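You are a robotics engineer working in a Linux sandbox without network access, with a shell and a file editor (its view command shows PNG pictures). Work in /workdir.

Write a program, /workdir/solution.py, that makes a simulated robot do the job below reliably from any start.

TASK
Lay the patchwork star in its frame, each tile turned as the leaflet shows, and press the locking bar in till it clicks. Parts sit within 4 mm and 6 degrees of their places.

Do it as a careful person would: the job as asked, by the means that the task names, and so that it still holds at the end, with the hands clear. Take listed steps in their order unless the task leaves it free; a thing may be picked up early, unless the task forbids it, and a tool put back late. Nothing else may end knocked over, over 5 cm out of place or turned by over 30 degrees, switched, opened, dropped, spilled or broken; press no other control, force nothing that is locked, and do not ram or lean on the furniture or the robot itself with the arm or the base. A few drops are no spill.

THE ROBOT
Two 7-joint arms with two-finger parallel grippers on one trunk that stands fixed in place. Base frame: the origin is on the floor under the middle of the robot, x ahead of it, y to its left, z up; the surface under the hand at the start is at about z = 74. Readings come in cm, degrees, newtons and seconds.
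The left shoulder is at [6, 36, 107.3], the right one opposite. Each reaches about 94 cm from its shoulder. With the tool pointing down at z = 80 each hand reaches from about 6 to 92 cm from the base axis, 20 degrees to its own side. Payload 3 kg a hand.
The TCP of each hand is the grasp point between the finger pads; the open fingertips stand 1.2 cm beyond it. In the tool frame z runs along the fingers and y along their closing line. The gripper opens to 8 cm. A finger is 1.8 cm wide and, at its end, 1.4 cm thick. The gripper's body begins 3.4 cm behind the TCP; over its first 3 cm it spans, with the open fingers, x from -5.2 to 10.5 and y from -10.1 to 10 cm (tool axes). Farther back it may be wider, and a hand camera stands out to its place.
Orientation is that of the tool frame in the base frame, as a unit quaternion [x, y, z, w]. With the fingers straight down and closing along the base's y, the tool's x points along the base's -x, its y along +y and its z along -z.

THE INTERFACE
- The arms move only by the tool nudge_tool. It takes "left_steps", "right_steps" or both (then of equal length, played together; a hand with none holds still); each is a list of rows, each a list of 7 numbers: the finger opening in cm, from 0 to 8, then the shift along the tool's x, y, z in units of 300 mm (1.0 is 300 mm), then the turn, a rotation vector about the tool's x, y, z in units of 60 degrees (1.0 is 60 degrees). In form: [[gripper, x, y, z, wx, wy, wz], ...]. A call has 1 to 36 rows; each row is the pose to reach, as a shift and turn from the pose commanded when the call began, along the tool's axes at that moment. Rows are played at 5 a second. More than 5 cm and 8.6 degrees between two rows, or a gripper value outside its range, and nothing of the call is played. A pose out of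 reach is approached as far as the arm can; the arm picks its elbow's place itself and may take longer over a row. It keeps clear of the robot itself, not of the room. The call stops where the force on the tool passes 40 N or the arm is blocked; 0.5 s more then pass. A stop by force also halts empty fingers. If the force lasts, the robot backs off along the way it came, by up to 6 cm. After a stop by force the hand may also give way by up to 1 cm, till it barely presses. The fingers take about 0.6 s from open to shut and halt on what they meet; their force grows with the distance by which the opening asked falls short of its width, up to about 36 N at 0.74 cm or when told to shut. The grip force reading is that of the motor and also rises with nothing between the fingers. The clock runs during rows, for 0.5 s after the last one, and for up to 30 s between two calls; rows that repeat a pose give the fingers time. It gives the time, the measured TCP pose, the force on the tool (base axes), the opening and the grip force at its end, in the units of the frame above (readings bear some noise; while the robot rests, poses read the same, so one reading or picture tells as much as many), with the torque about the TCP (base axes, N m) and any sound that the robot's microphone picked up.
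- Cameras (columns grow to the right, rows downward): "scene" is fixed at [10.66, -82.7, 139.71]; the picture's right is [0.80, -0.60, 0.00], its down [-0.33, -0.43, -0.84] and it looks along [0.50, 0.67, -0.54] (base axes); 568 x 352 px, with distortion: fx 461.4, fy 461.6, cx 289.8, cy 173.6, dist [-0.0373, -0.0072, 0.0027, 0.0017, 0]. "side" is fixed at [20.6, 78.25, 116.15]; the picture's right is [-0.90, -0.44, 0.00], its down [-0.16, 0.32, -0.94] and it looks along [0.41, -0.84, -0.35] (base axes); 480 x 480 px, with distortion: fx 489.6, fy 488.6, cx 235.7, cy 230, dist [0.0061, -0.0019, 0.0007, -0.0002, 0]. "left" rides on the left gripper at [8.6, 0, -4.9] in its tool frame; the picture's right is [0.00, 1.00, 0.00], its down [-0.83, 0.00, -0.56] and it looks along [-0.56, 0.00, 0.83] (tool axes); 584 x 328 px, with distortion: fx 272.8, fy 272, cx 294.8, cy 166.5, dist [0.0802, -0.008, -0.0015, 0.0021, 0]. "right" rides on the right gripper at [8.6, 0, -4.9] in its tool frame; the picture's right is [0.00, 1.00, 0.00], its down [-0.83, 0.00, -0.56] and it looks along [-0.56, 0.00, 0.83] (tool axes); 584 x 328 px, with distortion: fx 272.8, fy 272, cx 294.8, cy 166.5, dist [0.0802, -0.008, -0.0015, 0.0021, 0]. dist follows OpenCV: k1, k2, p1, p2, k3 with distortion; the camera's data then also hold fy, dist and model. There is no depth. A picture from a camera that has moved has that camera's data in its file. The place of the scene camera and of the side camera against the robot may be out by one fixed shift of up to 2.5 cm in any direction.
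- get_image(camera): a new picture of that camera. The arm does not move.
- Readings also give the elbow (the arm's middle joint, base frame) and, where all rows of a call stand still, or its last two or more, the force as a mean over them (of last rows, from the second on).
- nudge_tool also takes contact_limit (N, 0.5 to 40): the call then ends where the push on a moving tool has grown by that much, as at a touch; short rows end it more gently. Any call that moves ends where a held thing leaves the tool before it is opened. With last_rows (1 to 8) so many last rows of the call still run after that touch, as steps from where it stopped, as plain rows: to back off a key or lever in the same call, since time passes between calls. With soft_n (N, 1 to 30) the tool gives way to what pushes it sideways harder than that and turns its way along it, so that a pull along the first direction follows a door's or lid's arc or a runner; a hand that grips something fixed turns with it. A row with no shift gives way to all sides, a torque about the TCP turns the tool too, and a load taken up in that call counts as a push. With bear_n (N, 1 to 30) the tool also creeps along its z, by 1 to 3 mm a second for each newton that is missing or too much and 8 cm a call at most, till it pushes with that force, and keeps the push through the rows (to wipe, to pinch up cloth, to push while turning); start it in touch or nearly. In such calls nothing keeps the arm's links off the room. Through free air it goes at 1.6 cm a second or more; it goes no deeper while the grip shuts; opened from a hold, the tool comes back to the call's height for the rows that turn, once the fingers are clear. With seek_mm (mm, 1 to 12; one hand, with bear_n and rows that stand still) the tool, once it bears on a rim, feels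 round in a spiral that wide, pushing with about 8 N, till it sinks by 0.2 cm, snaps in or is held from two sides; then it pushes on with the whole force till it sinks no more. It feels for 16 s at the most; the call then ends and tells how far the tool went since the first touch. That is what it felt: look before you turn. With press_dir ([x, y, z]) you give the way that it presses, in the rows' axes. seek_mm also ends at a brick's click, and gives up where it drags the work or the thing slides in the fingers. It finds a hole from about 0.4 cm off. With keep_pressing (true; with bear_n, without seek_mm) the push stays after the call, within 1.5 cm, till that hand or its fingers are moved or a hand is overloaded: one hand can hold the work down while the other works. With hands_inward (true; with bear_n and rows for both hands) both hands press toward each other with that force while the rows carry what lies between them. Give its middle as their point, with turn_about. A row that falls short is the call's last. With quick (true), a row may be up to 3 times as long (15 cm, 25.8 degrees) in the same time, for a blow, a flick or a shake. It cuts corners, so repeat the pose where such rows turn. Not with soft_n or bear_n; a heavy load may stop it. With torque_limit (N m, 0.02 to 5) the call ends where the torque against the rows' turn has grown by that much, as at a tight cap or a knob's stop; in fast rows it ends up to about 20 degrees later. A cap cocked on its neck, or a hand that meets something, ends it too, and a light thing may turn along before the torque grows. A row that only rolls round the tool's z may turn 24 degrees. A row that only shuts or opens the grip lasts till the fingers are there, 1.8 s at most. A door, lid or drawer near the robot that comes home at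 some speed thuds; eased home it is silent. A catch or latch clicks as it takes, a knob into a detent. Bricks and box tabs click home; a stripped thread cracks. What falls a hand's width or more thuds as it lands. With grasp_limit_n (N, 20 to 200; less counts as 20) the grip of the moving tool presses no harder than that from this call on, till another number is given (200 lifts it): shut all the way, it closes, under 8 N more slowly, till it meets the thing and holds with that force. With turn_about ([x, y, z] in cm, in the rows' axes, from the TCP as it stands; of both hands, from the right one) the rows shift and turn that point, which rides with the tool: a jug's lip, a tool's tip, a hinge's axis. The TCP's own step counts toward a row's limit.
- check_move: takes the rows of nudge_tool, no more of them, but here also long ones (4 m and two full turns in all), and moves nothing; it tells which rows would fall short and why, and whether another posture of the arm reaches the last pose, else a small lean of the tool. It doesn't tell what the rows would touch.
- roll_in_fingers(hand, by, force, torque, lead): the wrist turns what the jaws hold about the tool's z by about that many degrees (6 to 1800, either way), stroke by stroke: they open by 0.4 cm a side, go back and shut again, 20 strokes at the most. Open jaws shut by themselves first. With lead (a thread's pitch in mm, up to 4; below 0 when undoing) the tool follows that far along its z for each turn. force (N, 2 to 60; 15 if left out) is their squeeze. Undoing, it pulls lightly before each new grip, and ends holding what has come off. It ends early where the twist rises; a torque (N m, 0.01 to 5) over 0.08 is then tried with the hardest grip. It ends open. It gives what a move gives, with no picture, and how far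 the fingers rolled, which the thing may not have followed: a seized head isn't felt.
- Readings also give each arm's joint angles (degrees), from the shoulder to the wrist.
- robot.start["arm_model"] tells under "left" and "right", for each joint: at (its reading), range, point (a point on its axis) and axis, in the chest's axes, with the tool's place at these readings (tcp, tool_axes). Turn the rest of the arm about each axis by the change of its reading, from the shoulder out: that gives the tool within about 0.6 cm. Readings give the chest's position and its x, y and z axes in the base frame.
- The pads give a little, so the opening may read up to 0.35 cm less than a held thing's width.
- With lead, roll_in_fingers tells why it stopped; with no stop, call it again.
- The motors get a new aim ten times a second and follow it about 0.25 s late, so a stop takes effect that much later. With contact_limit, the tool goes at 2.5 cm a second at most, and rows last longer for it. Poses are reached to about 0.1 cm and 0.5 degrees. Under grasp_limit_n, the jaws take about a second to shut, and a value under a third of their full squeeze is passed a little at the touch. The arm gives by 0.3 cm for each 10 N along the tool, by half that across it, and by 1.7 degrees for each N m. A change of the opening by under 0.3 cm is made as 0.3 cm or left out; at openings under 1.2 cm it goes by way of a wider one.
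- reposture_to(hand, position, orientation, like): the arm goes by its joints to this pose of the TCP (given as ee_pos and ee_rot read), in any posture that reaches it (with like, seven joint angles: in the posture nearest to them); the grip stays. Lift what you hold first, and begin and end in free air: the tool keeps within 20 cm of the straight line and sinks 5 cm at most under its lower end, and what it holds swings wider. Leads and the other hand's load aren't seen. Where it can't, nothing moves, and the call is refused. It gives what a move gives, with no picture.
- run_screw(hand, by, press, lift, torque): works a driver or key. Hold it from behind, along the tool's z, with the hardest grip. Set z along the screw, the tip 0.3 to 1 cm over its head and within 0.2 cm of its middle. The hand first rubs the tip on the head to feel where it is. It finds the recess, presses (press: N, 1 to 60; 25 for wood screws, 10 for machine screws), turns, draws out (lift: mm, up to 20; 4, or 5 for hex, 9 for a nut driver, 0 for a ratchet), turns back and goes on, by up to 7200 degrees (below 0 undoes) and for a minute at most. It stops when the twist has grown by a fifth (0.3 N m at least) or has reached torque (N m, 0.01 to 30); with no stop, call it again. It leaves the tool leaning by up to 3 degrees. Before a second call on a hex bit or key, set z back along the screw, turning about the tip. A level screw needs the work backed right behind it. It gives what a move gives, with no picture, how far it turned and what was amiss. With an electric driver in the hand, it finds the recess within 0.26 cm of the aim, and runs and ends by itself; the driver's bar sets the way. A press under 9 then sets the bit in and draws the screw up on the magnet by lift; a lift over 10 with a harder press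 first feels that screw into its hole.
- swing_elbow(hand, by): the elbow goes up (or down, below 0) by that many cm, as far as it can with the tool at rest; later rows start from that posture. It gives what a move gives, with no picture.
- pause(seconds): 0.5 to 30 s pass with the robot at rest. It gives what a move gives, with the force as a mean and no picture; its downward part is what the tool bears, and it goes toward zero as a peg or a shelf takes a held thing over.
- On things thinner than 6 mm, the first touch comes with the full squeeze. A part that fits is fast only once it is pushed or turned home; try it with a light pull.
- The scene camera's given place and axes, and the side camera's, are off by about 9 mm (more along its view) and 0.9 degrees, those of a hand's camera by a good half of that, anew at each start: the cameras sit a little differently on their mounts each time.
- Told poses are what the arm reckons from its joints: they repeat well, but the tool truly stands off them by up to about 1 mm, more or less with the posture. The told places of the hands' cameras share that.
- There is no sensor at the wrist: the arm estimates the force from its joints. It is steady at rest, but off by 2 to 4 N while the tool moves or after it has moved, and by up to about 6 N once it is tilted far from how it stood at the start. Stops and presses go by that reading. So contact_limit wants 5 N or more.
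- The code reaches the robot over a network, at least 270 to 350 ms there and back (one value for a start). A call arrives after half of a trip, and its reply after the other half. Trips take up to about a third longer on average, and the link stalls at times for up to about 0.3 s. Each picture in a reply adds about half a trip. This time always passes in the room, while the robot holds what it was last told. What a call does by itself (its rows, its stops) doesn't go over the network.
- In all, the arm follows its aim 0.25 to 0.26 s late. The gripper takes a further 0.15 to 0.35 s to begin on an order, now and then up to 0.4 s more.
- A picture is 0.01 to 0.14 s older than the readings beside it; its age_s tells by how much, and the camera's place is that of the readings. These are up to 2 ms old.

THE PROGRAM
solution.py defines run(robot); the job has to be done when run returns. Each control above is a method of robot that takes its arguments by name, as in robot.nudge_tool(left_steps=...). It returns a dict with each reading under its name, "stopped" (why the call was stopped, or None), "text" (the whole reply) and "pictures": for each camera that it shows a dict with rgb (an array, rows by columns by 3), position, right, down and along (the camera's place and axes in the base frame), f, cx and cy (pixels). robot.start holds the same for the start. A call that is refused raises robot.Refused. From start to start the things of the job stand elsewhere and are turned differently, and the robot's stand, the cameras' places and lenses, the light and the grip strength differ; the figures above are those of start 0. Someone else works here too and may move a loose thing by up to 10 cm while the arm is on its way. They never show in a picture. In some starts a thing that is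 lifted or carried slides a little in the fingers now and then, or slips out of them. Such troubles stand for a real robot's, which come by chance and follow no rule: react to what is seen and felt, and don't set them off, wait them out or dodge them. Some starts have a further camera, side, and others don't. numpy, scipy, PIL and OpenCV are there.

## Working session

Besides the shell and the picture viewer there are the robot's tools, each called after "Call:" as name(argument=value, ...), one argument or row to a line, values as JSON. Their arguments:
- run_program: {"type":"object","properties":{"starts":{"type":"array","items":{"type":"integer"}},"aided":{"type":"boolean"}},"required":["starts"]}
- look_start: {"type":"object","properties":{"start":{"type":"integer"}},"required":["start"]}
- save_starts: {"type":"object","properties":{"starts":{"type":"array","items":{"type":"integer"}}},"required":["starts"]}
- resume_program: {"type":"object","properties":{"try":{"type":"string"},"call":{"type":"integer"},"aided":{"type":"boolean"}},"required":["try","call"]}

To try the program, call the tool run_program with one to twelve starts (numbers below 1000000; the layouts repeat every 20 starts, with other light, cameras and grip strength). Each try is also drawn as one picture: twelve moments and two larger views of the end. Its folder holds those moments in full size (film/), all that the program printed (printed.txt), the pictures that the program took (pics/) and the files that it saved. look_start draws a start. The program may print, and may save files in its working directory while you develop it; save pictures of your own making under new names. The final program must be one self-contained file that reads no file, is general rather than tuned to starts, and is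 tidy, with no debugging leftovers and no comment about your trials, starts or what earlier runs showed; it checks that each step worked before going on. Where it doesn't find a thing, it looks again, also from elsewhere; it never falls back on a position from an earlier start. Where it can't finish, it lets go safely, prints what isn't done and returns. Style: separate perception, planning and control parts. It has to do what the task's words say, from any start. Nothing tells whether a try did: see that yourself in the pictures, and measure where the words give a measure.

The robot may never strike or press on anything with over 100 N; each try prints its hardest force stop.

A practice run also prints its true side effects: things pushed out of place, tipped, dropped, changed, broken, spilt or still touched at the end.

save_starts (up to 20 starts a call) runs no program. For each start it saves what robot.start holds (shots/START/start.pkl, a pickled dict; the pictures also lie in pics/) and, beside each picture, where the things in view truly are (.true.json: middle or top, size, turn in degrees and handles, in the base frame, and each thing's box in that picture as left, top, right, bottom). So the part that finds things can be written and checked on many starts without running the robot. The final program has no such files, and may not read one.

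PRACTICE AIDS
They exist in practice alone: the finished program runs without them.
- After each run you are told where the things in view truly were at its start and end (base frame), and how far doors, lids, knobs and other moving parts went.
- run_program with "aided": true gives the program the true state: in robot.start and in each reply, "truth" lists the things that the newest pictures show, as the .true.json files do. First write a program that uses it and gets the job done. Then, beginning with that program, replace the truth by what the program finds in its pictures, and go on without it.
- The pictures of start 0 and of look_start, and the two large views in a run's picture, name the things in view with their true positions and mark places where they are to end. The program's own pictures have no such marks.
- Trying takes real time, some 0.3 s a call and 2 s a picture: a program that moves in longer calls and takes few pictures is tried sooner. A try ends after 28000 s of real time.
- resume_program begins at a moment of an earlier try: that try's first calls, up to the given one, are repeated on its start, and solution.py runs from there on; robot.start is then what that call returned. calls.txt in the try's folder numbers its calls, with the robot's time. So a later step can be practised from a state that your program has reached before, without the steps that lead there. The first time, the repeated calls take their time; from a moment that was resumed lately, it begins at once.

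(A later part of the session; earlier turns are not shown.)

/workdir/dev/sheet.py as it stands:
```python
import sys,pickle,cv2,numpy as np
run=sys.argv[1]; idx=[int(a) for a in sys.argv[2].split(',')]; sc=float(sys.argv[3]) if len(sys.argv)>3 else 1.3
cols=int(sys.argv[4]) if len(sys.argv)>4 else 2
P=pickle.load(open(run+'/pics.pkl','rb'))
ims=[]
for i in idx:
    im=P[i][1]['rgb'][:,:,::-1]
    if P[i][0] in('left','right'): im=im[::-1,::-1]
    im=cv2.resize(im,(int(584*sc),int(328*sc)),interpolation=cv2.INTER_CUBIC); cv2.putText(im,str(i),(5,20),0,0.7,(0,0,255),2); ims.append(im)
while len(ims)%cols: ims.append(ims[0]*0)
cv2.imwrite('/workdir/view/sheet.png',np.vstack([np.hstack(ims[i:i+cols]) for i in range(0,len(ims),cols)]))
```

Call:
run_program(
  starts=[5],
)

```text
start 5: the program ran to its end; ended at 72 s after 48 calls; force stops 0; side effects: none; picture: runs/005_start5/film.png
truly, at the start (base frame, cm): plain tile middle [45.5, 26.0, 75.5], turned 50.0 degrees; star point tile middle [61.4, 24.4, 75.9], turned -180.0 degrees; star point tile middle [74.1, -28.2, 75.9], turned 63.0 degrees; plain tile middle [54.4, 26.1, 75.9], turned 117.0 degrees; star point tile middle [69.3, 37.8, 75.9], turned -87.0 degrees; pinwheel tile middle [46.5, 3.2, 75.7], turned 27.0 degrees; pinwheel tile middle [59.6, 38.8, 75.9], turned 179.0 degrees; star point tile middle [70.9, -10.9, 75.9], turned -4.0 degrees; star point tile middle [76.6, 31.4, 75.9], turned 51.0 degrees; pinwheel tile middle [63.3, 31.2, 75.9], turned -177.0 degrees; pinwheel tile middle [59.9, -29.6, 75.9], turned 94.0 degrees; star point tile middle [62.2, -10.9, 75.9], turned 175.0 degrees; plain tile middle [70.9, -18.8, 75.9], turned -178.0 degrees; star point tile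 middle [66.3, 45.7, 75.9], turned -66.0 degrees; star point tile middle [64.5, -17.5, 75.9], turned 108.0 degrees; plain tile middle [51.5, -19.5, 75.9], turned -103.0 degrees
truly, at the end (base frame, cm): plain tile middle [45.5, 26.0, 75.5], turned 50.0 degrees; star point tile middle [61.4, 24.4, 75.9], turned -180.0 degrees; star point tile middle [74.1, -28.2, 75.9], turned 63.0 degrees; plain tile middle [54.4, 26.1, 75.9], turned 117.0 degrees; star point tile middle [69.3, 37.8, 75.9], turned -87.0 degrees; pinwheel tile middle [46.4, 3.2, 75.7], turned 27.0 degrees; pinwheel tile middle [59.6, 38.8, 75.9], turned 179.0 degrees; star point tile middle [70.9, -10.9, 75.9], turned -4.0 degrees; star point tile middle [76.6, 31.4, 75.9], turned 51.0 degrees; pinwheel tile middle [63.3, 31.2, 75.9], turned -177.0 degrees; pinwheel tile middle [59.9, -29.6, 75.9], turned 94.0 degrees; star point tile middle [62.2, -10.9, 75.9], turned 175.0 degrees; plain tile middle [70.9, -18.8, 75.9], turned -178.0 degrees; star point tile middle [66.3, 45.7, 75.9], turned -66.0 degrees; star point tile middle [64.5, -17.5, 75.9], turned 108.0 degrees; plain tile middle [51.5, -19.5, 75.9], turned -103.0 degrees
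```

```bash
cd /workdir; R=$(ls -d runs/*_start5 | tail -1); grep -v ^pic $R/log.txt | cut -c1-260; python3 dev/sheet.py $R 1,2,3,4,5,6,7,9,11,12 1.15
```

```text
 l [50.0, 45.0, 103.0] e [0.03, 0.02, -0.06] [-0.1, -0.1, 0.0] dt 1.3 F [1.2, -1.1, -0.4] gap 8.0 0.1 
far r [60.0, -15.0, 90.0] e [0.03, 0.04, -0.01] [0.0, 0.0, 0.0] dt 1.8 F [-1.8, -0.3, 0.5] gap 8.0 0.1 
same r [60.0, -15.0, 90.0] e [-0.01, 0.03, -0.02] [0.0, -0.1, 0.0] dt 1.1 F [-1.8, 0.2, 0.4] gap 8.0 0.0 
same r [60.0, -15.0, 90.0] e [-0.01, 0.03, -0.02] [0.0, -0.1, 0.0] dt 1.6 F [-1.7, 0.2, 0.4] gap 8.0 0.1 
tiny r [60.05, -15.0, 90.0] e [-0.06, 0.03, -0.02] [0.0, -0.1, 0.0] dt 1.0 F [-1.6, 0.2, 0.4] gap 8.0 0.0 
tiny r [60.1, -15.0, 90.0] e [0.0, -0.05, -0.02] [0.0, -0.1, 0.0] dt 1.0 F [-1.3, 0.0, 1.0] gap 8.0 0.0 
tiny r [60.15, -15.0, 90.0] e [-0.02, 0.05, -0.02] [0.0, -0.1, 0.0] dt 1.0 F [-0.9, -0.1, 0.5] gap 8.0 0.1 
tiny r [60.1, -15.0, 90.0] e [-0.02, -0.05, -0.02] [0.0, -0.1, 0.0] dt 1.0 F [0.0, 0.1, -0.4] gap 8.0 0.0 
tiny r [60.0, -15.0, 90.0] e [-0.02, 0.04, -0.04] [0.0, -0.1, 0.0] dt 1.0 F [-0.8, -0.6, -0.6] gap 8.0 0.1 
far r [64.0, -25.0, 84.0] e [-0.03, 0.02, -0.04] [-0.1, 0.3, -0.1] dt 2.5 F [-0.8, -1.0, 0.4] gap 8.0 0.0 
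far r [64.39, -33.98, 82.0] e [0.01, 0.0, -0.03] [0.0, -0.2, 0.2] dt 2.4 F [-1.0, -0.7, 1.2] gap 4.01 0.0 
down r [64.39, -33.98, 78.37] e [-0.01, 0.03, 0.0] [0.0, -0.2, 0.2] dt 2.9 F [-1.1, -1.1, 0.1] gap 4.01 0.1 
grip r [64.39, -33.98, 78.37] e [-0.01, 0.02, 0.01] [0.0, -0.2, 0.2] dt 1.4 F [-1.2, -1.0, 0.3] gap 1.44 29.5 
lift r [64.39, -33.98, 85.0] e [-0.09, 0.03, -0.1] [0.0, 0.0, 0.2] dt 1.9 F [-1.8, -0.3, -1.9] gap 1.44 30.2 
show r [55.0, -5.0, 92.0] e [-0.05, 0.04, -0.06] [-0.2, 0.0, 0.0] dt 3.8 F [-1.1, -1.1, -0.3] gap 1.44 29.7 
lookat l [55.0, 17.0, 88.0] e [0.01, 0.02, -0.04] [-0.1, -0.0, -0.1] dt 3.6 F [1.2, -1.2, 0.1] gap 8.0 0.1 
show r [55.0, -5.0, 92.0] e [-0.01, 0.02, -0.05] [0.1, -0.1, 0.3] dt 3.9 F [-1.2, -0.6, -0.1] gap 1.44 30.3 
lookat l [55.0, 17.0, 96.0] e [0.06, -0.01, 0.0] [0.2, -0.3, 0.2] dt 1.9 F [1.4, -2.3, -0.8] gap 8.0 0.1 
show r [55.0, -5.0, 92.0] e [-0.04, 0.02, -0.04] [-0.1, 0.1, -0.2] dt 3.9 F [-1.4, -0.7, 1.1] gap 1.44 29.1 
lookat l [55.0, 9.0, 90.0] e [0.05, 0.04, -0.07] [0.2, -0.2, -0.0] dt 2.3 F [0.8, -1.1, 0.3] gap 8.0 0.0 
 l [50.0, 45.0, 103.0] e [-0.01, 0.07, 0.04] [-0.2, 0.0, 0.2] dt 4.1 F [-0.5, -1.4, -0.9] gap 8.0 0.1 
above r [52.59, 6.01, 80.36] e [-0.01, 0.0, -0.04] [-0.1, 0.1, 0.2] dt 2.4 F [-1.1, -0.1, 0.5] gap 1.44 30.5 
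low r [52.59, 6.01, 79.16] e [0.0, 0.01, -0.03] [-0.1, 0.1, 0.2] dt 2.3 F [-0.5, -1.8, -0.7] gap 1.44 30.5 
in0.6 r [52.59, 6.01, 78.96] e [0.01, 0.02, 0.03] [-0.4, 0.1, 0.2] dt 1.9 F [-1.5, 0.8, 3.2] gap 1.44 29.8 
in0.5 r [52.59, 6.01, 78.86] e [0.01, 0.03, 0.11] [-0.5, 0.0, 0.2] dt 1.4 F [-2.4, 0.1, 5.8] gap 1.44 30.9 
in0.4 r [52.59, 6.01, 78.76] e [0.01, 0.03, 0.21] [-0.5, 0.0, 0.2] dt 1.4 F [-2.6, -0.1, 6.0] gap 1.44 29.7 
in0.3 r [52.59, 6.01, 78.66] e [-0.03, 0.01, -0.07] [-0.1, 0.1, 0.2] dt 1.4 F [-1.1, -1.1, 0.1] gap 1.44 30.2 
in0.2 r [52.59, 6.01, 78.56] e [-0.02, 0.02, -0.06] [-0.1, 0.1, 0.2] dt 1.4 F [-0.6, -1.4, -0.1] gap 1.44 29.5 
in0.1 r [52.59, 6.01, 78.46] e [-0.02, 0.05, -0.03] [0.0, 0.2, 0.2] dt 1.4 F [-0.1, -1.2, 1.1] gap 1.44 29.8 
open r [52.59, 6.01, 78.46] e [-0.03, 0.04, -0.03] [0.0, 0.2, 0.2] dt 2.0 F [-0.2, -1.2, 1.1] gap 3.06 0.1 
up r [52.59, 6.01, 81.36] e [-0.04, -0.05, -0.03] [0.0, 0.0, 0.2] dt 1.0 F [-0.3, -1.3, 0.6] gap 3.06 0.0 
shut r [52.59, 6.01, 81.36] e [-0.04, -0.02, -0.03] [0.0, 0.2, 0.2] dt 1.8 F [-0.2, -0.9, 0.3] gap 0.0 20.8 
over r [52.59, 6.01, 79.66] e [-0.01, 0.05, 0.02] [0.0, 0.0, 0.2] dt 1.0 F [-1.9, -0.4, 1.1] gap 0.0 20.6 
press r [52.59, 6.01, 77.16] e [-0.06, 0.02, 1.69] [0.0, 0.2, 0.2] dt 5.7 F [-2.5, -2.3, 3.0] gap 0.0 20.7 {'stopped': "stopped in row 24 (right hand): the force on the tool changed by as much as was asked; the commanded pose now lies on the row's line, as far
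up r [52.59, 6.01, 82.36] e [0.0, 0.01, -0.06] [0.1, -0.2, -0.5] dt 1.2 F [-0.5, -1.7, -0.8] gap 7.96 0.2 
```

View /workdir/view/sheet.png

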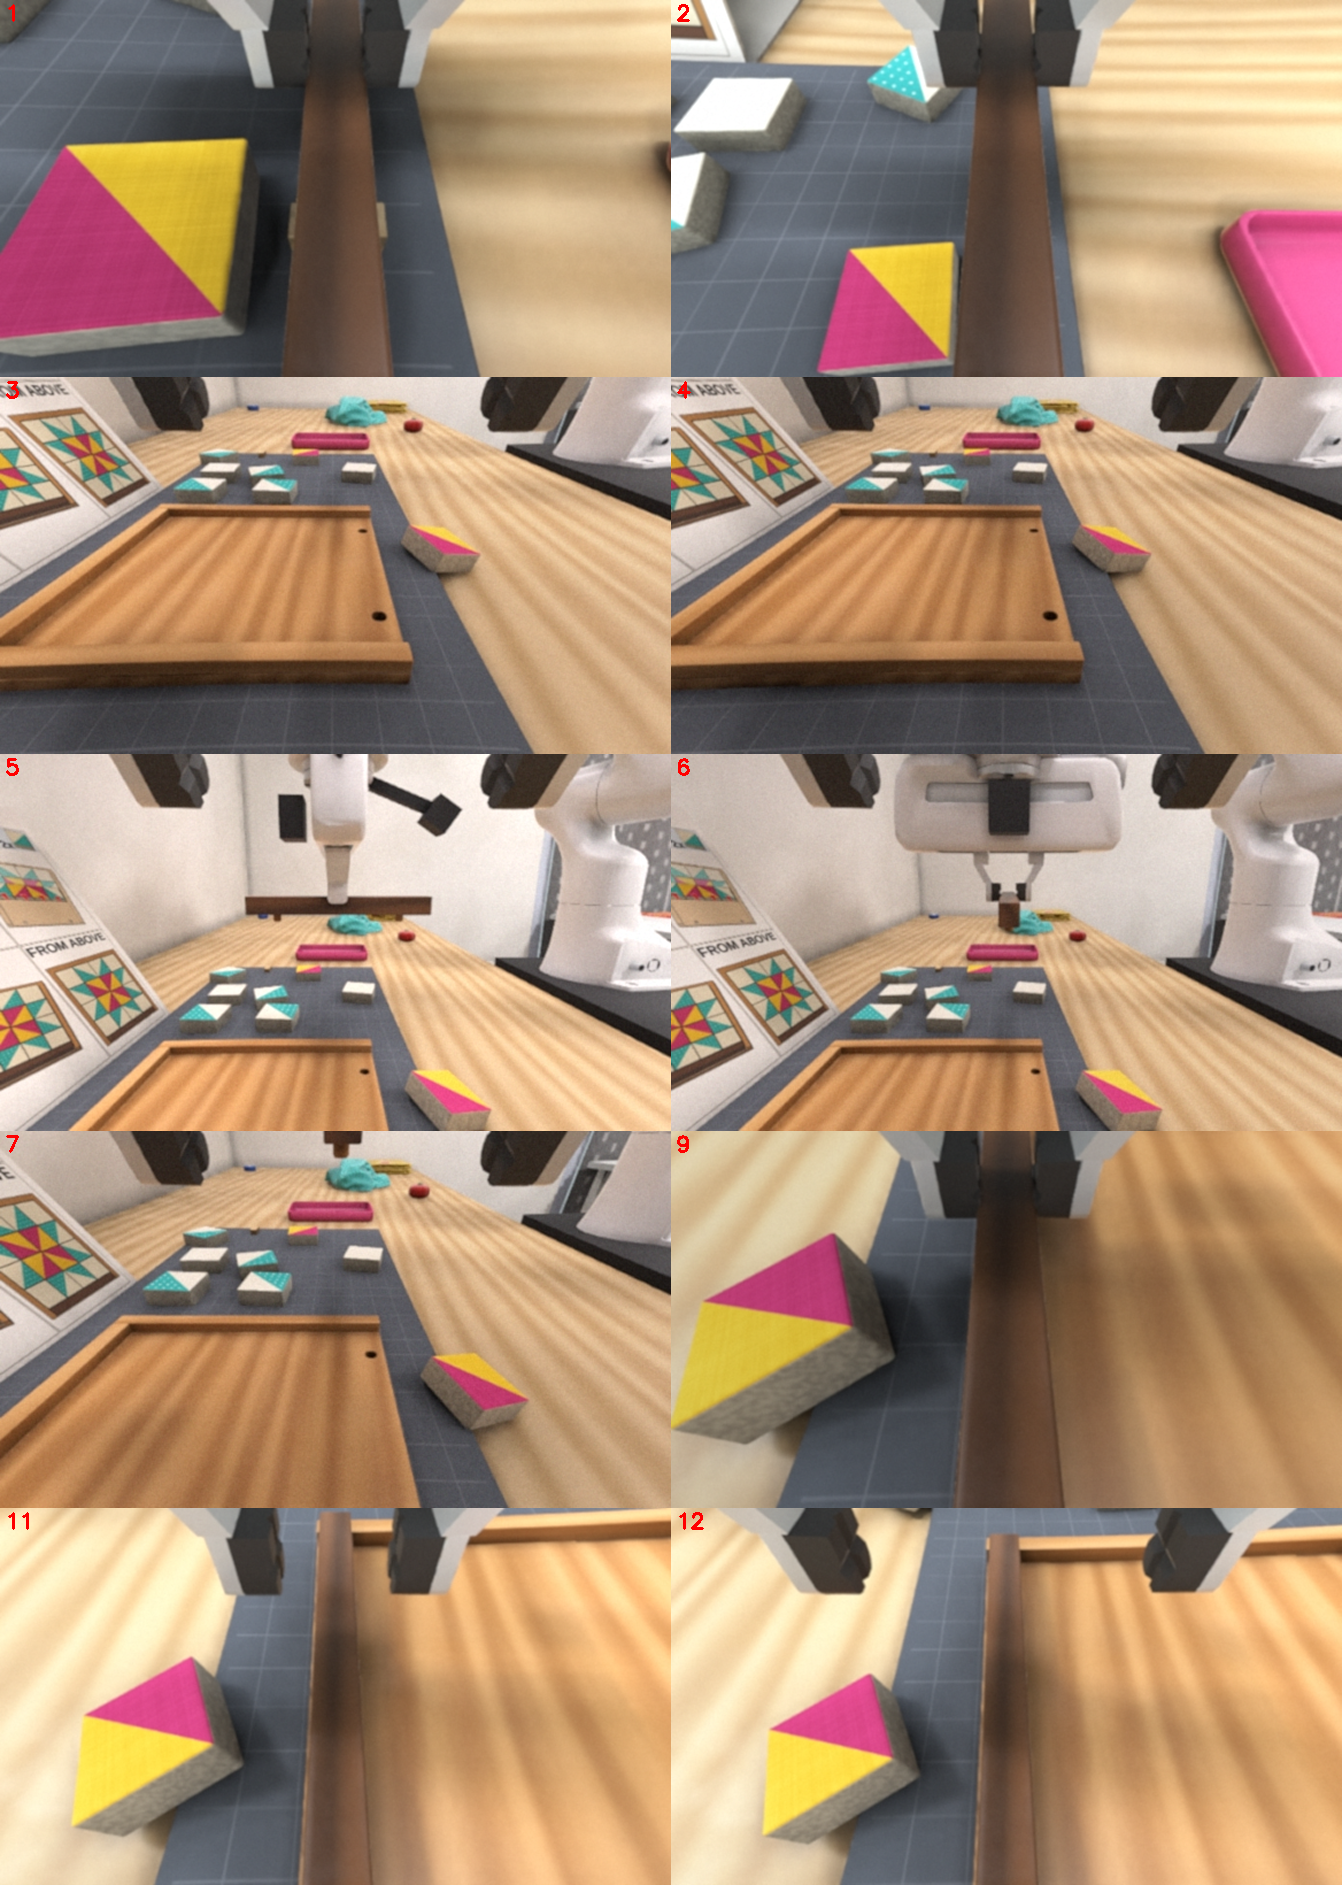

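```bash
cd /workdir && ls && wc -l dev/src/*.py && cat dev/src/10_geometry.py dev/src/20_things.py
```

```text
dev
pics
runs
shots
solution.py
start0
view
  116 dev/src/10_geometry.py
   46 dev/src/20_things.py
  351 dev/src/30_views.py
   91 dev/src/32_tiles.py
   68 dev/src/34_frame.py
   73 dev/src/36_bar.py
  745 total
"""Lay the patchwork star in its frame and press the locking bar in.

Lengths are in cm and angles in degrees unless noted. A pose is a 4x4 matrix
that takes a thing's own axes to the robot's base frame.
"""
import itertools
import math
from dataclasses import dataclass, field

import cv2
import numpy as np
from scipy.spatial.transform import Rotation

# =============================================================================
# Geometry
# =============================================================================
X, Y, Z = np.eye(3)


def unit(v):
    return v / np.maximum(np.linalg.norm(v, axis=-1, keepdims=True), 1e-12)


def rotation(axis, degrees):
    return cv2.Rodrigues(np.asarray(axis, float) * math.radians(degrees))[0]


def pose(position=(0, 0, 0), axes=np.eye(3)):
    matrix = np.eye(4)
    matrix[:3, :3], matrix[:3, 3] = axes, position
    return matrix


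def shift(x=0.0, y=0.0, z=0.0):
    return pose((x, y, z))


def turn(axis, degrees):
    return pose(axes=rotation(axis, degrees))


def inverse(p):
    return pose(-p[:3, :3].T @ p[:3, 3], p[:3, :3].T)


def apply(p, points):
    return np.asarray(points, float) @ p[:3, :3].T + p[:3, 3]


def turn_between(a, b):
    """Rotation vector (degrees, in the axes of a) that takes pose a to pose b."""
    return Rotation.from_matrix(a[:3, :3].T @ b[:3, :3]).as_rotvec(degrees=True)


def separation(a, b):
    """Distance and angle between two poses."""
    return np.linalg.norm(a[:3, 3] - b[:3, 3]), np.linalg.norm(turn_between(a, b))


def blend(a, b, share):
    position = a[:3, 3] + share * (b[:3, 3] - a[:3, 3])
    return pose(position, a[:3, :3] @ rotation(turn_between(a, b), share))


def wrap(degrees, period=360.0):
    return (degrees + period / 2) % period - period / 2


def yaw_of(p):
    return math.degrees(math.atan2(p[1, 0] - p[0, 1], p[0, 0] + p[1, 1]))


def tilt_of(p):
    return math.degrees(math.acos(np.clip(p[2, 2], -1, 1)))


def level_pose(position, yaw):
    return pose(position, rotation(Z, yaw))


def tool_down(position, yaw=0.0, lean=0.0):
    """Tool pose with the fingers down. At yaw 0 the camera is on the robot's
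    side; a positive lean raises the camera, so that it looks more steeply."""
    return pose(position, rotation(Z, yaw) @ rotation(Y, 180 + lean))


CUBE_CORNERS = np.array(list(itertools.product((-1.0, 1.0), repeat=3)))


@dataclass
class Box:
    pose: np.ndarray
    half: np.ndarray

    @staticmethod
    def spanning(xs, ys, zs):
        low, high = np.sort([xs, ys, zs], axis=1).T
        return Box(pose((low + high) / 2), (high - low) / 2)

    def moved(self, by):
        return Box(by @ self.pose, self.half)

    def corners(self, margin=0.0):
        return apply(self.pose, CUBE_CORNERS * (self.half + margin))

    def blocks(self, eye, points, margin=0.0):
        """Which lines of sight from the eye to the points pass through the box."""
        into = inverse(self.pose)
        start = apply(into, eye)
        way = apply(into, points) - start
        way = np.where(np.abs(way) < 1e-9, 1e-9, way)
        a, b = (-self.half - margin - start) / way, (self.half + margin - start) / way
        enter, leave = np.minimum(a, b).max(-1), np.maximum(a, b).min(-1)
        return (enter < leave) & (enter < 1) & (leave > 0)


# =============================================================================
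# The things of the job and the hand, each in its own axes
# =============================================================================
TABLE_Z = 74.0
MAT_THICKNESS = 1.0

# A tile's origin is its middle; its teal or magenta corner lies towards +x +y.
TILE_SIZE, TILE_HEIGHT = 4.4, 1.8
TILE_HALF = np.array([TILE_SIZE, TILE_SIZE, TILE_HEIGHT]) / 2
TILE_COLOURS = {"plain": ("cream", "cream"), "star": ("teal", "cream"),
                "pinwheel": ("magenta", "yellow")}

# The frame's origin is the middle of the tile field, on its floor; x points
# from the open side to the far wall.
FRAME_INNER, FRAME_OUTER, FRAME_NEAR = 8.96, 10.15, -10.75
FRAME_BASE, FRAME_WALL = 0.8, 0.88
HOLE_X, HOLE_RADIUS = -9.76, 0.44

# The bar's origin is its middle; x runs along it and the pegs point to -z.
BAR_HALF = np.array([8.9, 0.8, 1.0])
PEG_X, PEG_RADIUS, PEG_LENGTH = 6.0, 0.4, 0.6

# The leaflet's origin is the middle of its foot; it leans back towards +x.
LEAFLET_WIDTH, LEAFLET_HEIGHT, LEAFLET_LEAN = 42.0, 29.7, 18.0

CAMERA_MOUNT = pose((8.6, 0.0, -4.9), np.array([[0.0, -0.8267, -0.5626],
                                                [1.0, 0.0, 0.0],
                                                [0.0, -0.5626, 0.8267]]))
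FINGERTIP = 1.2


def leaflet_boxes(p):
    sheet = Box.spanning((0, 0.4), (-LEAFLET_WIDTH / 2, LEAFLET_WIDTH / 2), (0, LEAFLET_HEIGHT))
    stand = Box.spanning((3.0, 16.0), (-LEAFLET_WIDTH / 2, LEAFLET_WIDTH / 2), (0, 9.0))
    return [sheet.moved(p @ turn(Y, LEAFLET_LEAN)), stand.moved(p)]


def finger_boxes(gap):
    boxes = []
    for side in (-1, 1):
        inner = side * gap / 2
        boxes.append(Box.spanning((-0.9, 0.9), (inner, inner + side * 1.4), (-0.9, FINGERTIP)))
        boxes.append(Box.spanning((-1.1, 1.1), (inner, inner + side * 2.7), (-3.4, -0.9)))
    return boxes
```

```bash
cd /workdir && cat dev/src/30_views.py dev/src/32_tiles.py
```

```text
# =============================================================================
# Perception: pictures, colours and edge fitting
# =============================================================================
def ramp(value, low, high):
    return np.clip((value - low) / (high - low), 0.0, 1.0)


def colour_shares(rgb, light):
    """Soft membership of white-balanced colours in the colours of the job."""
    r, g, b = (np.maximum(rgb[..., i], 1.0) for i in range(3))
    green, blue, bright = g / r, b / r, g / light
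    hue = (g - b) / np.maximum(r - b, 1.0)
    return {
        "teal": ramp(green, 1.15, 1.45) * ramp(b / g, 0.6, 0.75),
        "magenta": ramp(green, 0.58, 0.45) * ramp(b / g, 0.95, 1.2) * ramp(r / light, 0.9, 1.3),
        "yellow": ramp(b / g, 0.50, 0.38) * ramp(green, 0.62, 0.70) * ramp(bright, 1.0, 1.4),
        "cream": (ramp(blue, 0.62, 0.70) * ramp(green, 1.15, 1.05) * ramp(green, 0.78, 0.85)
                  * ramp(bright, 1.45, 2.0)),
        "paper": ramp(blue, 0.68, 0.76) * ramp(green, 1.15, 1.05) * ramp(bright, 1.2, 1.5),
        "beech": ramp(blue, 0.72, 0.60) * ramp(green, 0.55, 0.62) * ramp(b / g, 0.38, 0.48),
        "walnut": (ramp(hue, 0.50, 0.42) * ramp(hue, -0.1, 0.05) * ramp(blue, 0.88, 0.78)
                   * ramp(r / light, 1.9, 1.5)),
    }


class Camera:
    """What is known of one hand camera: its colour cast and its seat on the mount."""

    def __init__(self):
        self.correction = np.eye(4)
        self.greys = []

    def balance(self, rgb):
        """White-balance by the grey mat; also gives the mat's brightness in this light."""
        pixels = rgb[:int(0.75 * len(rgb)):4, ::4].reshape(-1, 3)
        r, g, b = np.maximum(pixels, 1.0).T
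        grey = (b / r > 0.9) & (b / r < 1.45) & (abs(g * g / (r * b) - 1) < 0.1) & (g > 35) & (g < 150)
        if grey.mean() > 0.2:
            colour = np.median(pixels[grey], axis=0)
            self.greys.append(colour / colour[1])
        cast = np.median(self.greys, axis=0) if self.greys else np.array([0.97, 1.0, 1.03])
        wood = (b / r < 0.7) & (g / r > 0.62) & (g / r < 0.9)
        samples = np.concatenate([g[grey], g[wood] / 1.65])
        light = np.median(samples) if len(samples) > 200 else 80.0
        return (rgb / cast).astype(np.float32), float(light)


class View:
    """An undistorted picture of a hand camera, with the place it was taken from."""

    def __init__(self, picture, camera, gap):
        self.camera = camera
        axes = np.column_stack([picture[k] for k in ("right", "down", "along")])
        self.told = pose(picture["position"], Rotation.from_matrix(axes).as_matrix())
        self.focal = np.array([picture["f"], picture.get("fy", picture["f"])], float)
        self.centre = np.array([picture["cx"], picture["cy"]], float)
        raw = np.asarray(picture["rgb"], np.float32)
        self.size = raw.shape[1::-1]
        lens = np.eye(3)
        lens[[0, 1], [0, 1]], lens[:2, 2] = self.focal, self.centre
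        distortion = np.asarray(picture.get("dist", np.zeros(5)), float)
        us, vs = cv2.initUndistortRectifyMap(lens, distortion, None, lens, self.size, cv2.CV_32FC1)
        balanced, self.light = camera.balance(raw)
        straight = cv2.remap(balanced, us, vs, cv2.INTER_CUBIC, borderMode=cv2.BORDER_REPLICATE)
        self.rgb = cv2.GaussianBlur(straight, (0, 0), 0.7)
        inside = (us > 1) & (us < self.size[0] - 2) & (vs > 1) & (vs < self.size[1] - 2)
        self.free = inside.astype(np.uint8)
        for box in finger_boxes(gap):
            self.hide(box.moved(self.tool), 0.25)

    @property
    def pose(self):
        return self.told @ self.camera.correction

    @property
    def eye(self):
        return self.pose[:3, 3]

    @property
    def tool(self):
        return self.told @ inverse(CAMERA_MOUNT)

    def project(self, points):
        local = apply(inverse(self.pose), points)
        return self.centre + self.focal * local[..., :2] / np.maximum(local[..., 2:], 0.05)

    def rays(self, pixels):
        """Directions of pixels in the camera's axes."""
        flat = (pixels - self.centre) / self.focal
        return unit(np.concatenate([flat, np.ones_like(flat[..., :1])], axis=-1))

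    def outline(self, box, margin):
        return cv2.convexHull(np.clip(self.project(box.corners(margin)), -9e3, 9e3).astype(np.int32))

    def hide(self, box, margin):
        cv2.fillConvexPoly(self.free, self.outline(box, margin), 0)

    def sample(self, pixels, image=None, method=cv2.INTER_LINEAR):
        image = self.rgb if image is None else image
        grid = np.clip(pixels, -9e3, 9e3).astype(np.float32).reshape(-1, pixels.shape[-2], 2)
        return cv2.remap(image, grid, None, method).reshape(pixels.shape[:-1] + image.shape[2:])

    def shows(self, points, blockers=()):
        """Which of the points lie in the picture, behind neither fingers nor blockers."""
        seen = self.sample(self.project(points), self.free, cv2.INTER_NEAREST) > 0
        for box in blockers:
            seen &= ~box.blocks(self.eye, points)
        return seen

    def colours_at(self, points):
        return colour_shares(self.sample(self.project(points)), self.light)

    def pixels_per_cm(self, point):
        return self.focal[0] / np.linalg.norm(point - self.eye)


@dataclass
class Sighting:
    """Points on a thing's edges, each seen to lie in a plane through the camera."""
    view: View
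    points: np.ndarray
    normals: np.ndarray
    edge_ids: np.ndarray
    tried: int

    def errors(self, thing_pose):
        """Each point's miss in pixels, and how it changes with the poses of thing and camera."""
        camera = self.view.pose
        placed = apply(thing_pose, self.points)
        local = apply(inverse(camera), placed)
        normals = self.normals * (self.view.focal[0] / np.linalg.norm(local, axis=1))[:, None]
        in_base = normals @ camera[:3, :3].T
        by_thing = np.hstack([in_base, np.cross(placed - thing_pose[:3, 3], in_base)])
        by_camera = -np.hstack([normals, np.cross(local, normals)])
        return (normals * local).sum(1), by_thing, by_camera


@dataclass
class Edge:
    """A straight edge of a thing. `inward` points into the face that `likeness` rates."""
    start: np.ndarray
    end: np.ndarray
    inward: np.ndarray
    likeness: object


def like_colour(colour):
    scale = 0.12 * np.linalg.norm(colour) + 6.0
    return lambda rgb: scale / (scale + np.linalg.norm(rgb - colour, axis=-1))


def like_share(view, colour):
    return lambda rgb: colour_shares(rgb, view.light)[colour]


def like_face(view, p, points, blockers=()):
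    """Likeness to the colour that the view shows at these points of a thing."""
    placed = apply(p, points)
    seen = view.shows(placed, blockers)
    if seen.sum() < 3:
        return None
    return like_colour(np.median(view.sample(view.project(placed[seen])), axis=0))


PROFILE_STEP = 0.5
EDGE_PIECES, PIECE_SAMPLES = 4, 7


def trace_edge(view, thing_pose, edge, reach, blockers=()):
    """Look for an edge within `reach` pixels of where the pose puts it.

    Gives how many pieces of it were in sight, and for each piece that was
    found the point on the thing and the plane in which the camera sees it.
    """
    shares = np.linspace(0.1, 0.9, EDGE_PIECES * PIECE_SAMPLES)
    own = edge.start + shares[:, None] * (edge.end - edge.start)
    points = apply(thing_pose, own)
    pixels = view.project(points)
    seen = view.shows(points, blockers)
    whole = seen.reshape(EDGE_PIECES, -1).all(1)
    if not whole.any():
        return 0, []
    first, last = np.flatnonzero(seen)[[0, -1]]
    along = unit(pixels[last] - pixels[first])
    outward = np.array([along[1], -along[0]])
    inner = view.project(apply(thing_pose, own[first] + 0.2 * edge.inward))
    if (inner - pixels[first]) @ outward > 0:
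        outward = -outward

    span = int((reach + 4.5) / PROFILE_STEP)
    offsets = np.arange(-span, span + 1) * PROFILE_STEP
    grid = pixels[:, None] + offsets[:, None] * outward
    like = edge.likeness(view.sample(grid))
    fall = np.zeros_like(like)
    fall[:, 4:-4] = like[:, :-8] - like[:, 8:]
    fall *= view.sample(grid, view.free, cv2.INTER_NEAREST) * seen[:, None]
    ends = np.arange(9, len(offsets) - 9)
    place = np.clip((np.arange(len(own)) - first) / (last - first), 0, 1)
    lines = ends[:, None, None] * (1 - place) + ends[None, :, None] * place
    scores = fall[np.arange(len(own)), np.rint(lines).astype(int)].sum(-1) / seen.sum()
    best = np.unravel_index(np.argmax(scores), scores.shape)
    if scores[best] < 0.08:
        return whole.sum(), []

    coarse = pixels + ((lines[best] - span) * PROFILE_STEP)[:, None] * outward
    near = np.arange(-8, 9) * PROFILE_STEP
    profiles = view.sample(coarse[:, None] + near[:, None] * outward)
    profiles = np.median(profiles.reshape(EDGE_PIECES, PIECE_SAMPLES, len(near), 3), axis=1)
    steep = np.linalg.norm(profiles[:, 3:] - profiles[:, :-3], axis=-1)
    direction = view.pose[:3, :3].T @ thing_pose[:3, :3] @ (edge.end - edge.start)
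    found = []
    for piece in np.flatnonzero(whole):
        peak = 1 + np.argmax(steep[piece, 1:-1])
        before, top, after = steep[piece, peak - 1:peak + 2]
        if top < 5.0 or top < max(before, after):
            continue
        fraction = 0.5 * (before - after) / min(before - 2 * top + after, -1e-6)
        middle = piece * PIECE_SAMPLES + PIECE_SAMPLES // 2
        pixel = coarse[middle] + (near[0] + (peak + 1.5 + fraction) * PROFILE_STEP) * outward
        found.append((own[middle], unit(np.cross(view.rays(pixel), direction))))
    return whole.sum(), found


def sight(view, thing_pose, edges, reach_cm, blockers=()):
    reach = np.clip(reach_cm * view.pixels_per_cm(thing_pose[:3, 3]), 2.0, 18.0)
    points, normals, ids, tried = [], [], [], 0
    for number, edge in enumerate(edges):
        pieces, found = trace_edge(view, thing_pose, edge, reach, blockers)
        tried += pieces
        for point, normal in found:
            points.append(point)
            normals.append(normal)
            ids.append(number)
    return Sighting(view, np.reshape(points, (-1, 3)), np.reshape(normals, (-1, 3)),
                    np.array(ids, int), tried)


def stepped(p, step):
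    """A pose shifted by step[:3] and turned about its origin by step[3:] (radians)."""
    return pose(p[:3, 3] + step[:3], cv2.Rodrigues(step[3:])[0] @ p[:3, :3])


def offset_from(prior, p):
    return np.concatenate([p[:3, 3] - prior[:3, 3],
                           Rotation.from_matrix(p[:3, :3] @ prior[:3, :3].T).as_rotvec()])


def stiffness(spread):
    """Weights of a prior with these spreads (cm along, degrees about the base axes)."""
    return np.diag(1.0 / np.concatenate([spread[:3], np.radians(spread[3:])]) ** 2)


PIXEL_NOISE = 0.35
FREE = np.array([3.0, 3.0, 1.0, 25.0, 25.0, 40.0])
FLAT = np.array([3.0, 3.0, 0.02, 0.05, 0.05, 40.0])


def robust_weights(errors, width):
    return 1.0 / (1.0 + (errors / width) ** 2) / PIXEL_NOISE ** 2


def solve_pose(start, sightings, prior, weights):
    """The pose that best explains the sightings, held loosely to a prior pose."""
    p = start
    for width in (6.0, 3.0, 1.5, 1.0, 0.8, 0.8):
        normal, slope = weights.copy(), weights @ offset_from(prior, p)
        for sighting in sightings:
            errors, jacobian, _ = sighting.errors(p)
            weighted = jacobian.T * robust_weights(errors, width)
            normal += weighted @ jacobian
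            slope += weighted @ errors
        p = stepped(p, -np.linalg.solve(normal, slope))
    return p


@dataclass
class Fit:
    pose: np.ndarray
    sightings: list

    def misses(self):
        return np.abs(np.concatenate([s.errors(self.pose)[0] for s in self.sightings] + [[]]))

    def hits(self):
        return int((self.misses() < 1.2).sum())

    def support(self):
        """The share of the edges in sight that were found where the pose puts them."""
        return self.hits() / max(sum(s.tried for s in self.sightings), 1)


def fit_edges(views, start, edges_of, spread, reaches, blockers=()):
    """Fit a thing's pose to its edges, narrowing the search from round to round."""
    weights = stiffness(spread) if np.ndim(spread) == 1 else spread
    p, sightings = start, []
    for reach in reaches:
        sightings = [sight(view, p, edges_of(view, p), reach, blockers) for view in views]
        p = solve_pose(p, sightings, start, weights)
    return Fit(p, sightings)


class Plan:
    """A level plane of the room as a picture: rows run along x, columns along y."""

    def __init__(self, xs, ys, z, cell):
        self.cell = cell
        gx, gy = np.meshgrid(np.arange(*xs, cell), np.arange(*ys, cell), indexing="ij")
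        self.points = np.stack([gx, gy, np.full_like(gx, z)], axis=-1)

    def shares(self, view, blockers=(), steepest=62.0):
        """Colour shares on the plane, and where the view shows it from well above."""
        seen = view.shows(self.points, blockers)
        seen &= unit(view.eye - self.points)[..., 2] > math.cos(math.radians(steepest))
        shares = view.colours_at(self.points)
        return {k: (v * seen).astype(np.float32) for k, v in shares.items()}, seen.astype(np.float32)

    def mosaic(self, views, colour, blockers=(), steepest=62.0):
        """One colour's share on the plane as the mean over views, and where any view shows it."""
        total, count = np.zeros((2,) + self.points.shape[:2], np.float32)
        for view in views:
            shares, seen = self.shares(view, blockers, steepest)
            total += shares[colour]
            count += seen
        return total / np.maximum(count, 1), (count > 0).astype(np.float32)

    def best_match(self, mosaic, radius, yaws, stencils):
        """The level pose at which the colour best fills one stencil and avoids another."""
        share, seen = mosaic
        best = (0.0, None)
        for yaw in yaws:
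            inside, outside = stencils(*self.stencil_axes(radius, yaw))
            score = (mean_under(share, inside) / np.maximum(mean_under(seen, inside), 0.7)
                     - mean_under(share, outside) / np.maximum(mean_under(seen, outside), 0.3))
            cell = np.unravel_index(np.argmax(score), score.shape)
            if score[cell] > best[0]:
                best = (score[cell], level_pose(self.points[cell], yaw))
        return best

    def stencil_axes(self, radius, yaw):
        """The coordinates of a square stencil's cells in axes turned by yaw."""
        steps = np.arange(-int(radius / self.cell), int(radius / self.cell) + 1) * self.cell
        gx, gy = np.meshgrid(steps, steps, indexing="ij")
        c, s = math.cos(math.radians(yaw)), math.sin(math.radians(yaw))
        return c * gx + s * gy, c * gy - s * gx


def mean_under(image, stencil):
    kernel = stencil.astype(np.float32) / stencil.sum()
    return cv2.filter2D(image, -1, kernel, borderType=cv2.BORDER_CONSTANT)


# =============================================================================
# Perception: tiles
# =============================================================================
@dataclass(eq=False)
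class Tile:
    kind: str
    pose: np.ndarray

    def box(self):
        return Box(self.pose, TILE_HALF)


def face_points(sign):
    """Points inside the tile's first (sign 1) or second (sign -1) triangle."""
    steps = np.linspace(-1.75, 1.75, 9)
    return np.array([(a, b, TILE_HALF[2]) for a in steps for b in steps if sign * (a + b) > 0.6])


FACE_POINTS = (face_points(1), face_points(-1))


def tile_edges(kind):
    """The edges of a tile's top, each rated by the colour that the view shows beside it."""
    def edges_of(view, p):
        corners = np.array([(1, -1, 1), (1, 1, 1), (-1, 1, 1), (-1, -1, 1)]) * TILE_HALF
        likeness = []
        for points, colour in zip(FACE_POINTS, TILE_COLOURS[kind]):
            placed = apply(p, points)
            seen = view.shows(placed)
            if seen.sum() < 4:
                return []
            rgb = view.sample(view.project(placed[seen]))
            share = colour_shares(rgb, view.light)[colour]
            likeness.append(like_colour(np.median(rgb[share >= 0.8 * share.max()], axis=0)))
        edges = [Edge(corners[i], corners[(i + 1) % 4], inward, likeness[i // 2])
                 for i, inward in enumerate((-X, -Y, X, Y))]
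        if kind != "plain":
            edges.append(Edge(corners[0], corners[2], -unit(X + Y), likeness[1]))
        return edges
    return edges_of


def print_match(view, kind, p, blockers=()):
    """How well a tile's top shows the colours of its kind; None if it is out of sight."""
    matches = []
    for points, colour in zip(FACE_POINTS, TILE_COLOURS[kind]):
        placed = apply(p, points)
        seen = view.shows(placed, blockers)
        if seen.sum() < 6:
            return None
        matches.append(view.colours_at(placed[seen])[colour].mean())
    return min(matches)


def spot_tiles(view, xs, ys, top_z, blockers=()):
    """Rough places of tiles in one view, by matching their prints on a level plane."""
    plan = Plan(xs, ys, top_z, 0.3)
    shares, seen = plan.shares(view, blockers)
    if seen.sum() < 100:
        return []
    best = np.zeros(seen.shape, np.float32)
    choice = np.zeros(seen.shape, int)
    options = []
    for yaw in range(0, 90, 10):
        a, b = plan.stencil_axes(4.3, yaw)
        size = np.maximum(abs(a), abs(b))
        top, ring = size < 2.05, (size > 2.35) & (size < 3.0)
        whole = mean_under(seen, size < 2.4) > 0.9
        around = {k: mean_under(shares[k], ring) for k in ("cream", "teal", "magenta", "yellow")}
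        halves = [top & (d > 0.2) for d in (a + b, b - a, -a - b, a - b)]
        inside = {k: [mean_under(shares[k], half) for half in halves] for k in around}
        for kind, (first, second) in TILE_COLOURS.items():
            for quarter in range(1 if kind == "plain" else 4):
                one, two = inside[first][quarter], inside[second][(quarter + 2) % 4]
                score = (one + two) / 4 + np.minimum(one, two) / 2 - (around[first] + around[second]) / 2
                better = whole & (score > best)
                best[better], choice[better] = score[better], len(options)
                options.append((kind, yaw + 90 * quarter))
    spots = []
    while best.max() > 0.4:
        cell = np.unravel_index(np.argmax(best), best.shape)
        kind, yaw = options[choice[cell]]
        spots.append(Tile(kind, level_pose(plan.points[cell] - TILE_HALF[2] * Z, yaw)))
        best[np.linalg.norm(plan.points - plan.points[cell], axis=-1) < 3.4] = 0
    return spots


def fit_tile(views, tile, spread=FREE, reaches=(0.8, 0.4, 0.15), blockers=()):
    return fit_edges(views, tile.pose, tile_edges(tile.kind), spread, reaches, blockers)
```

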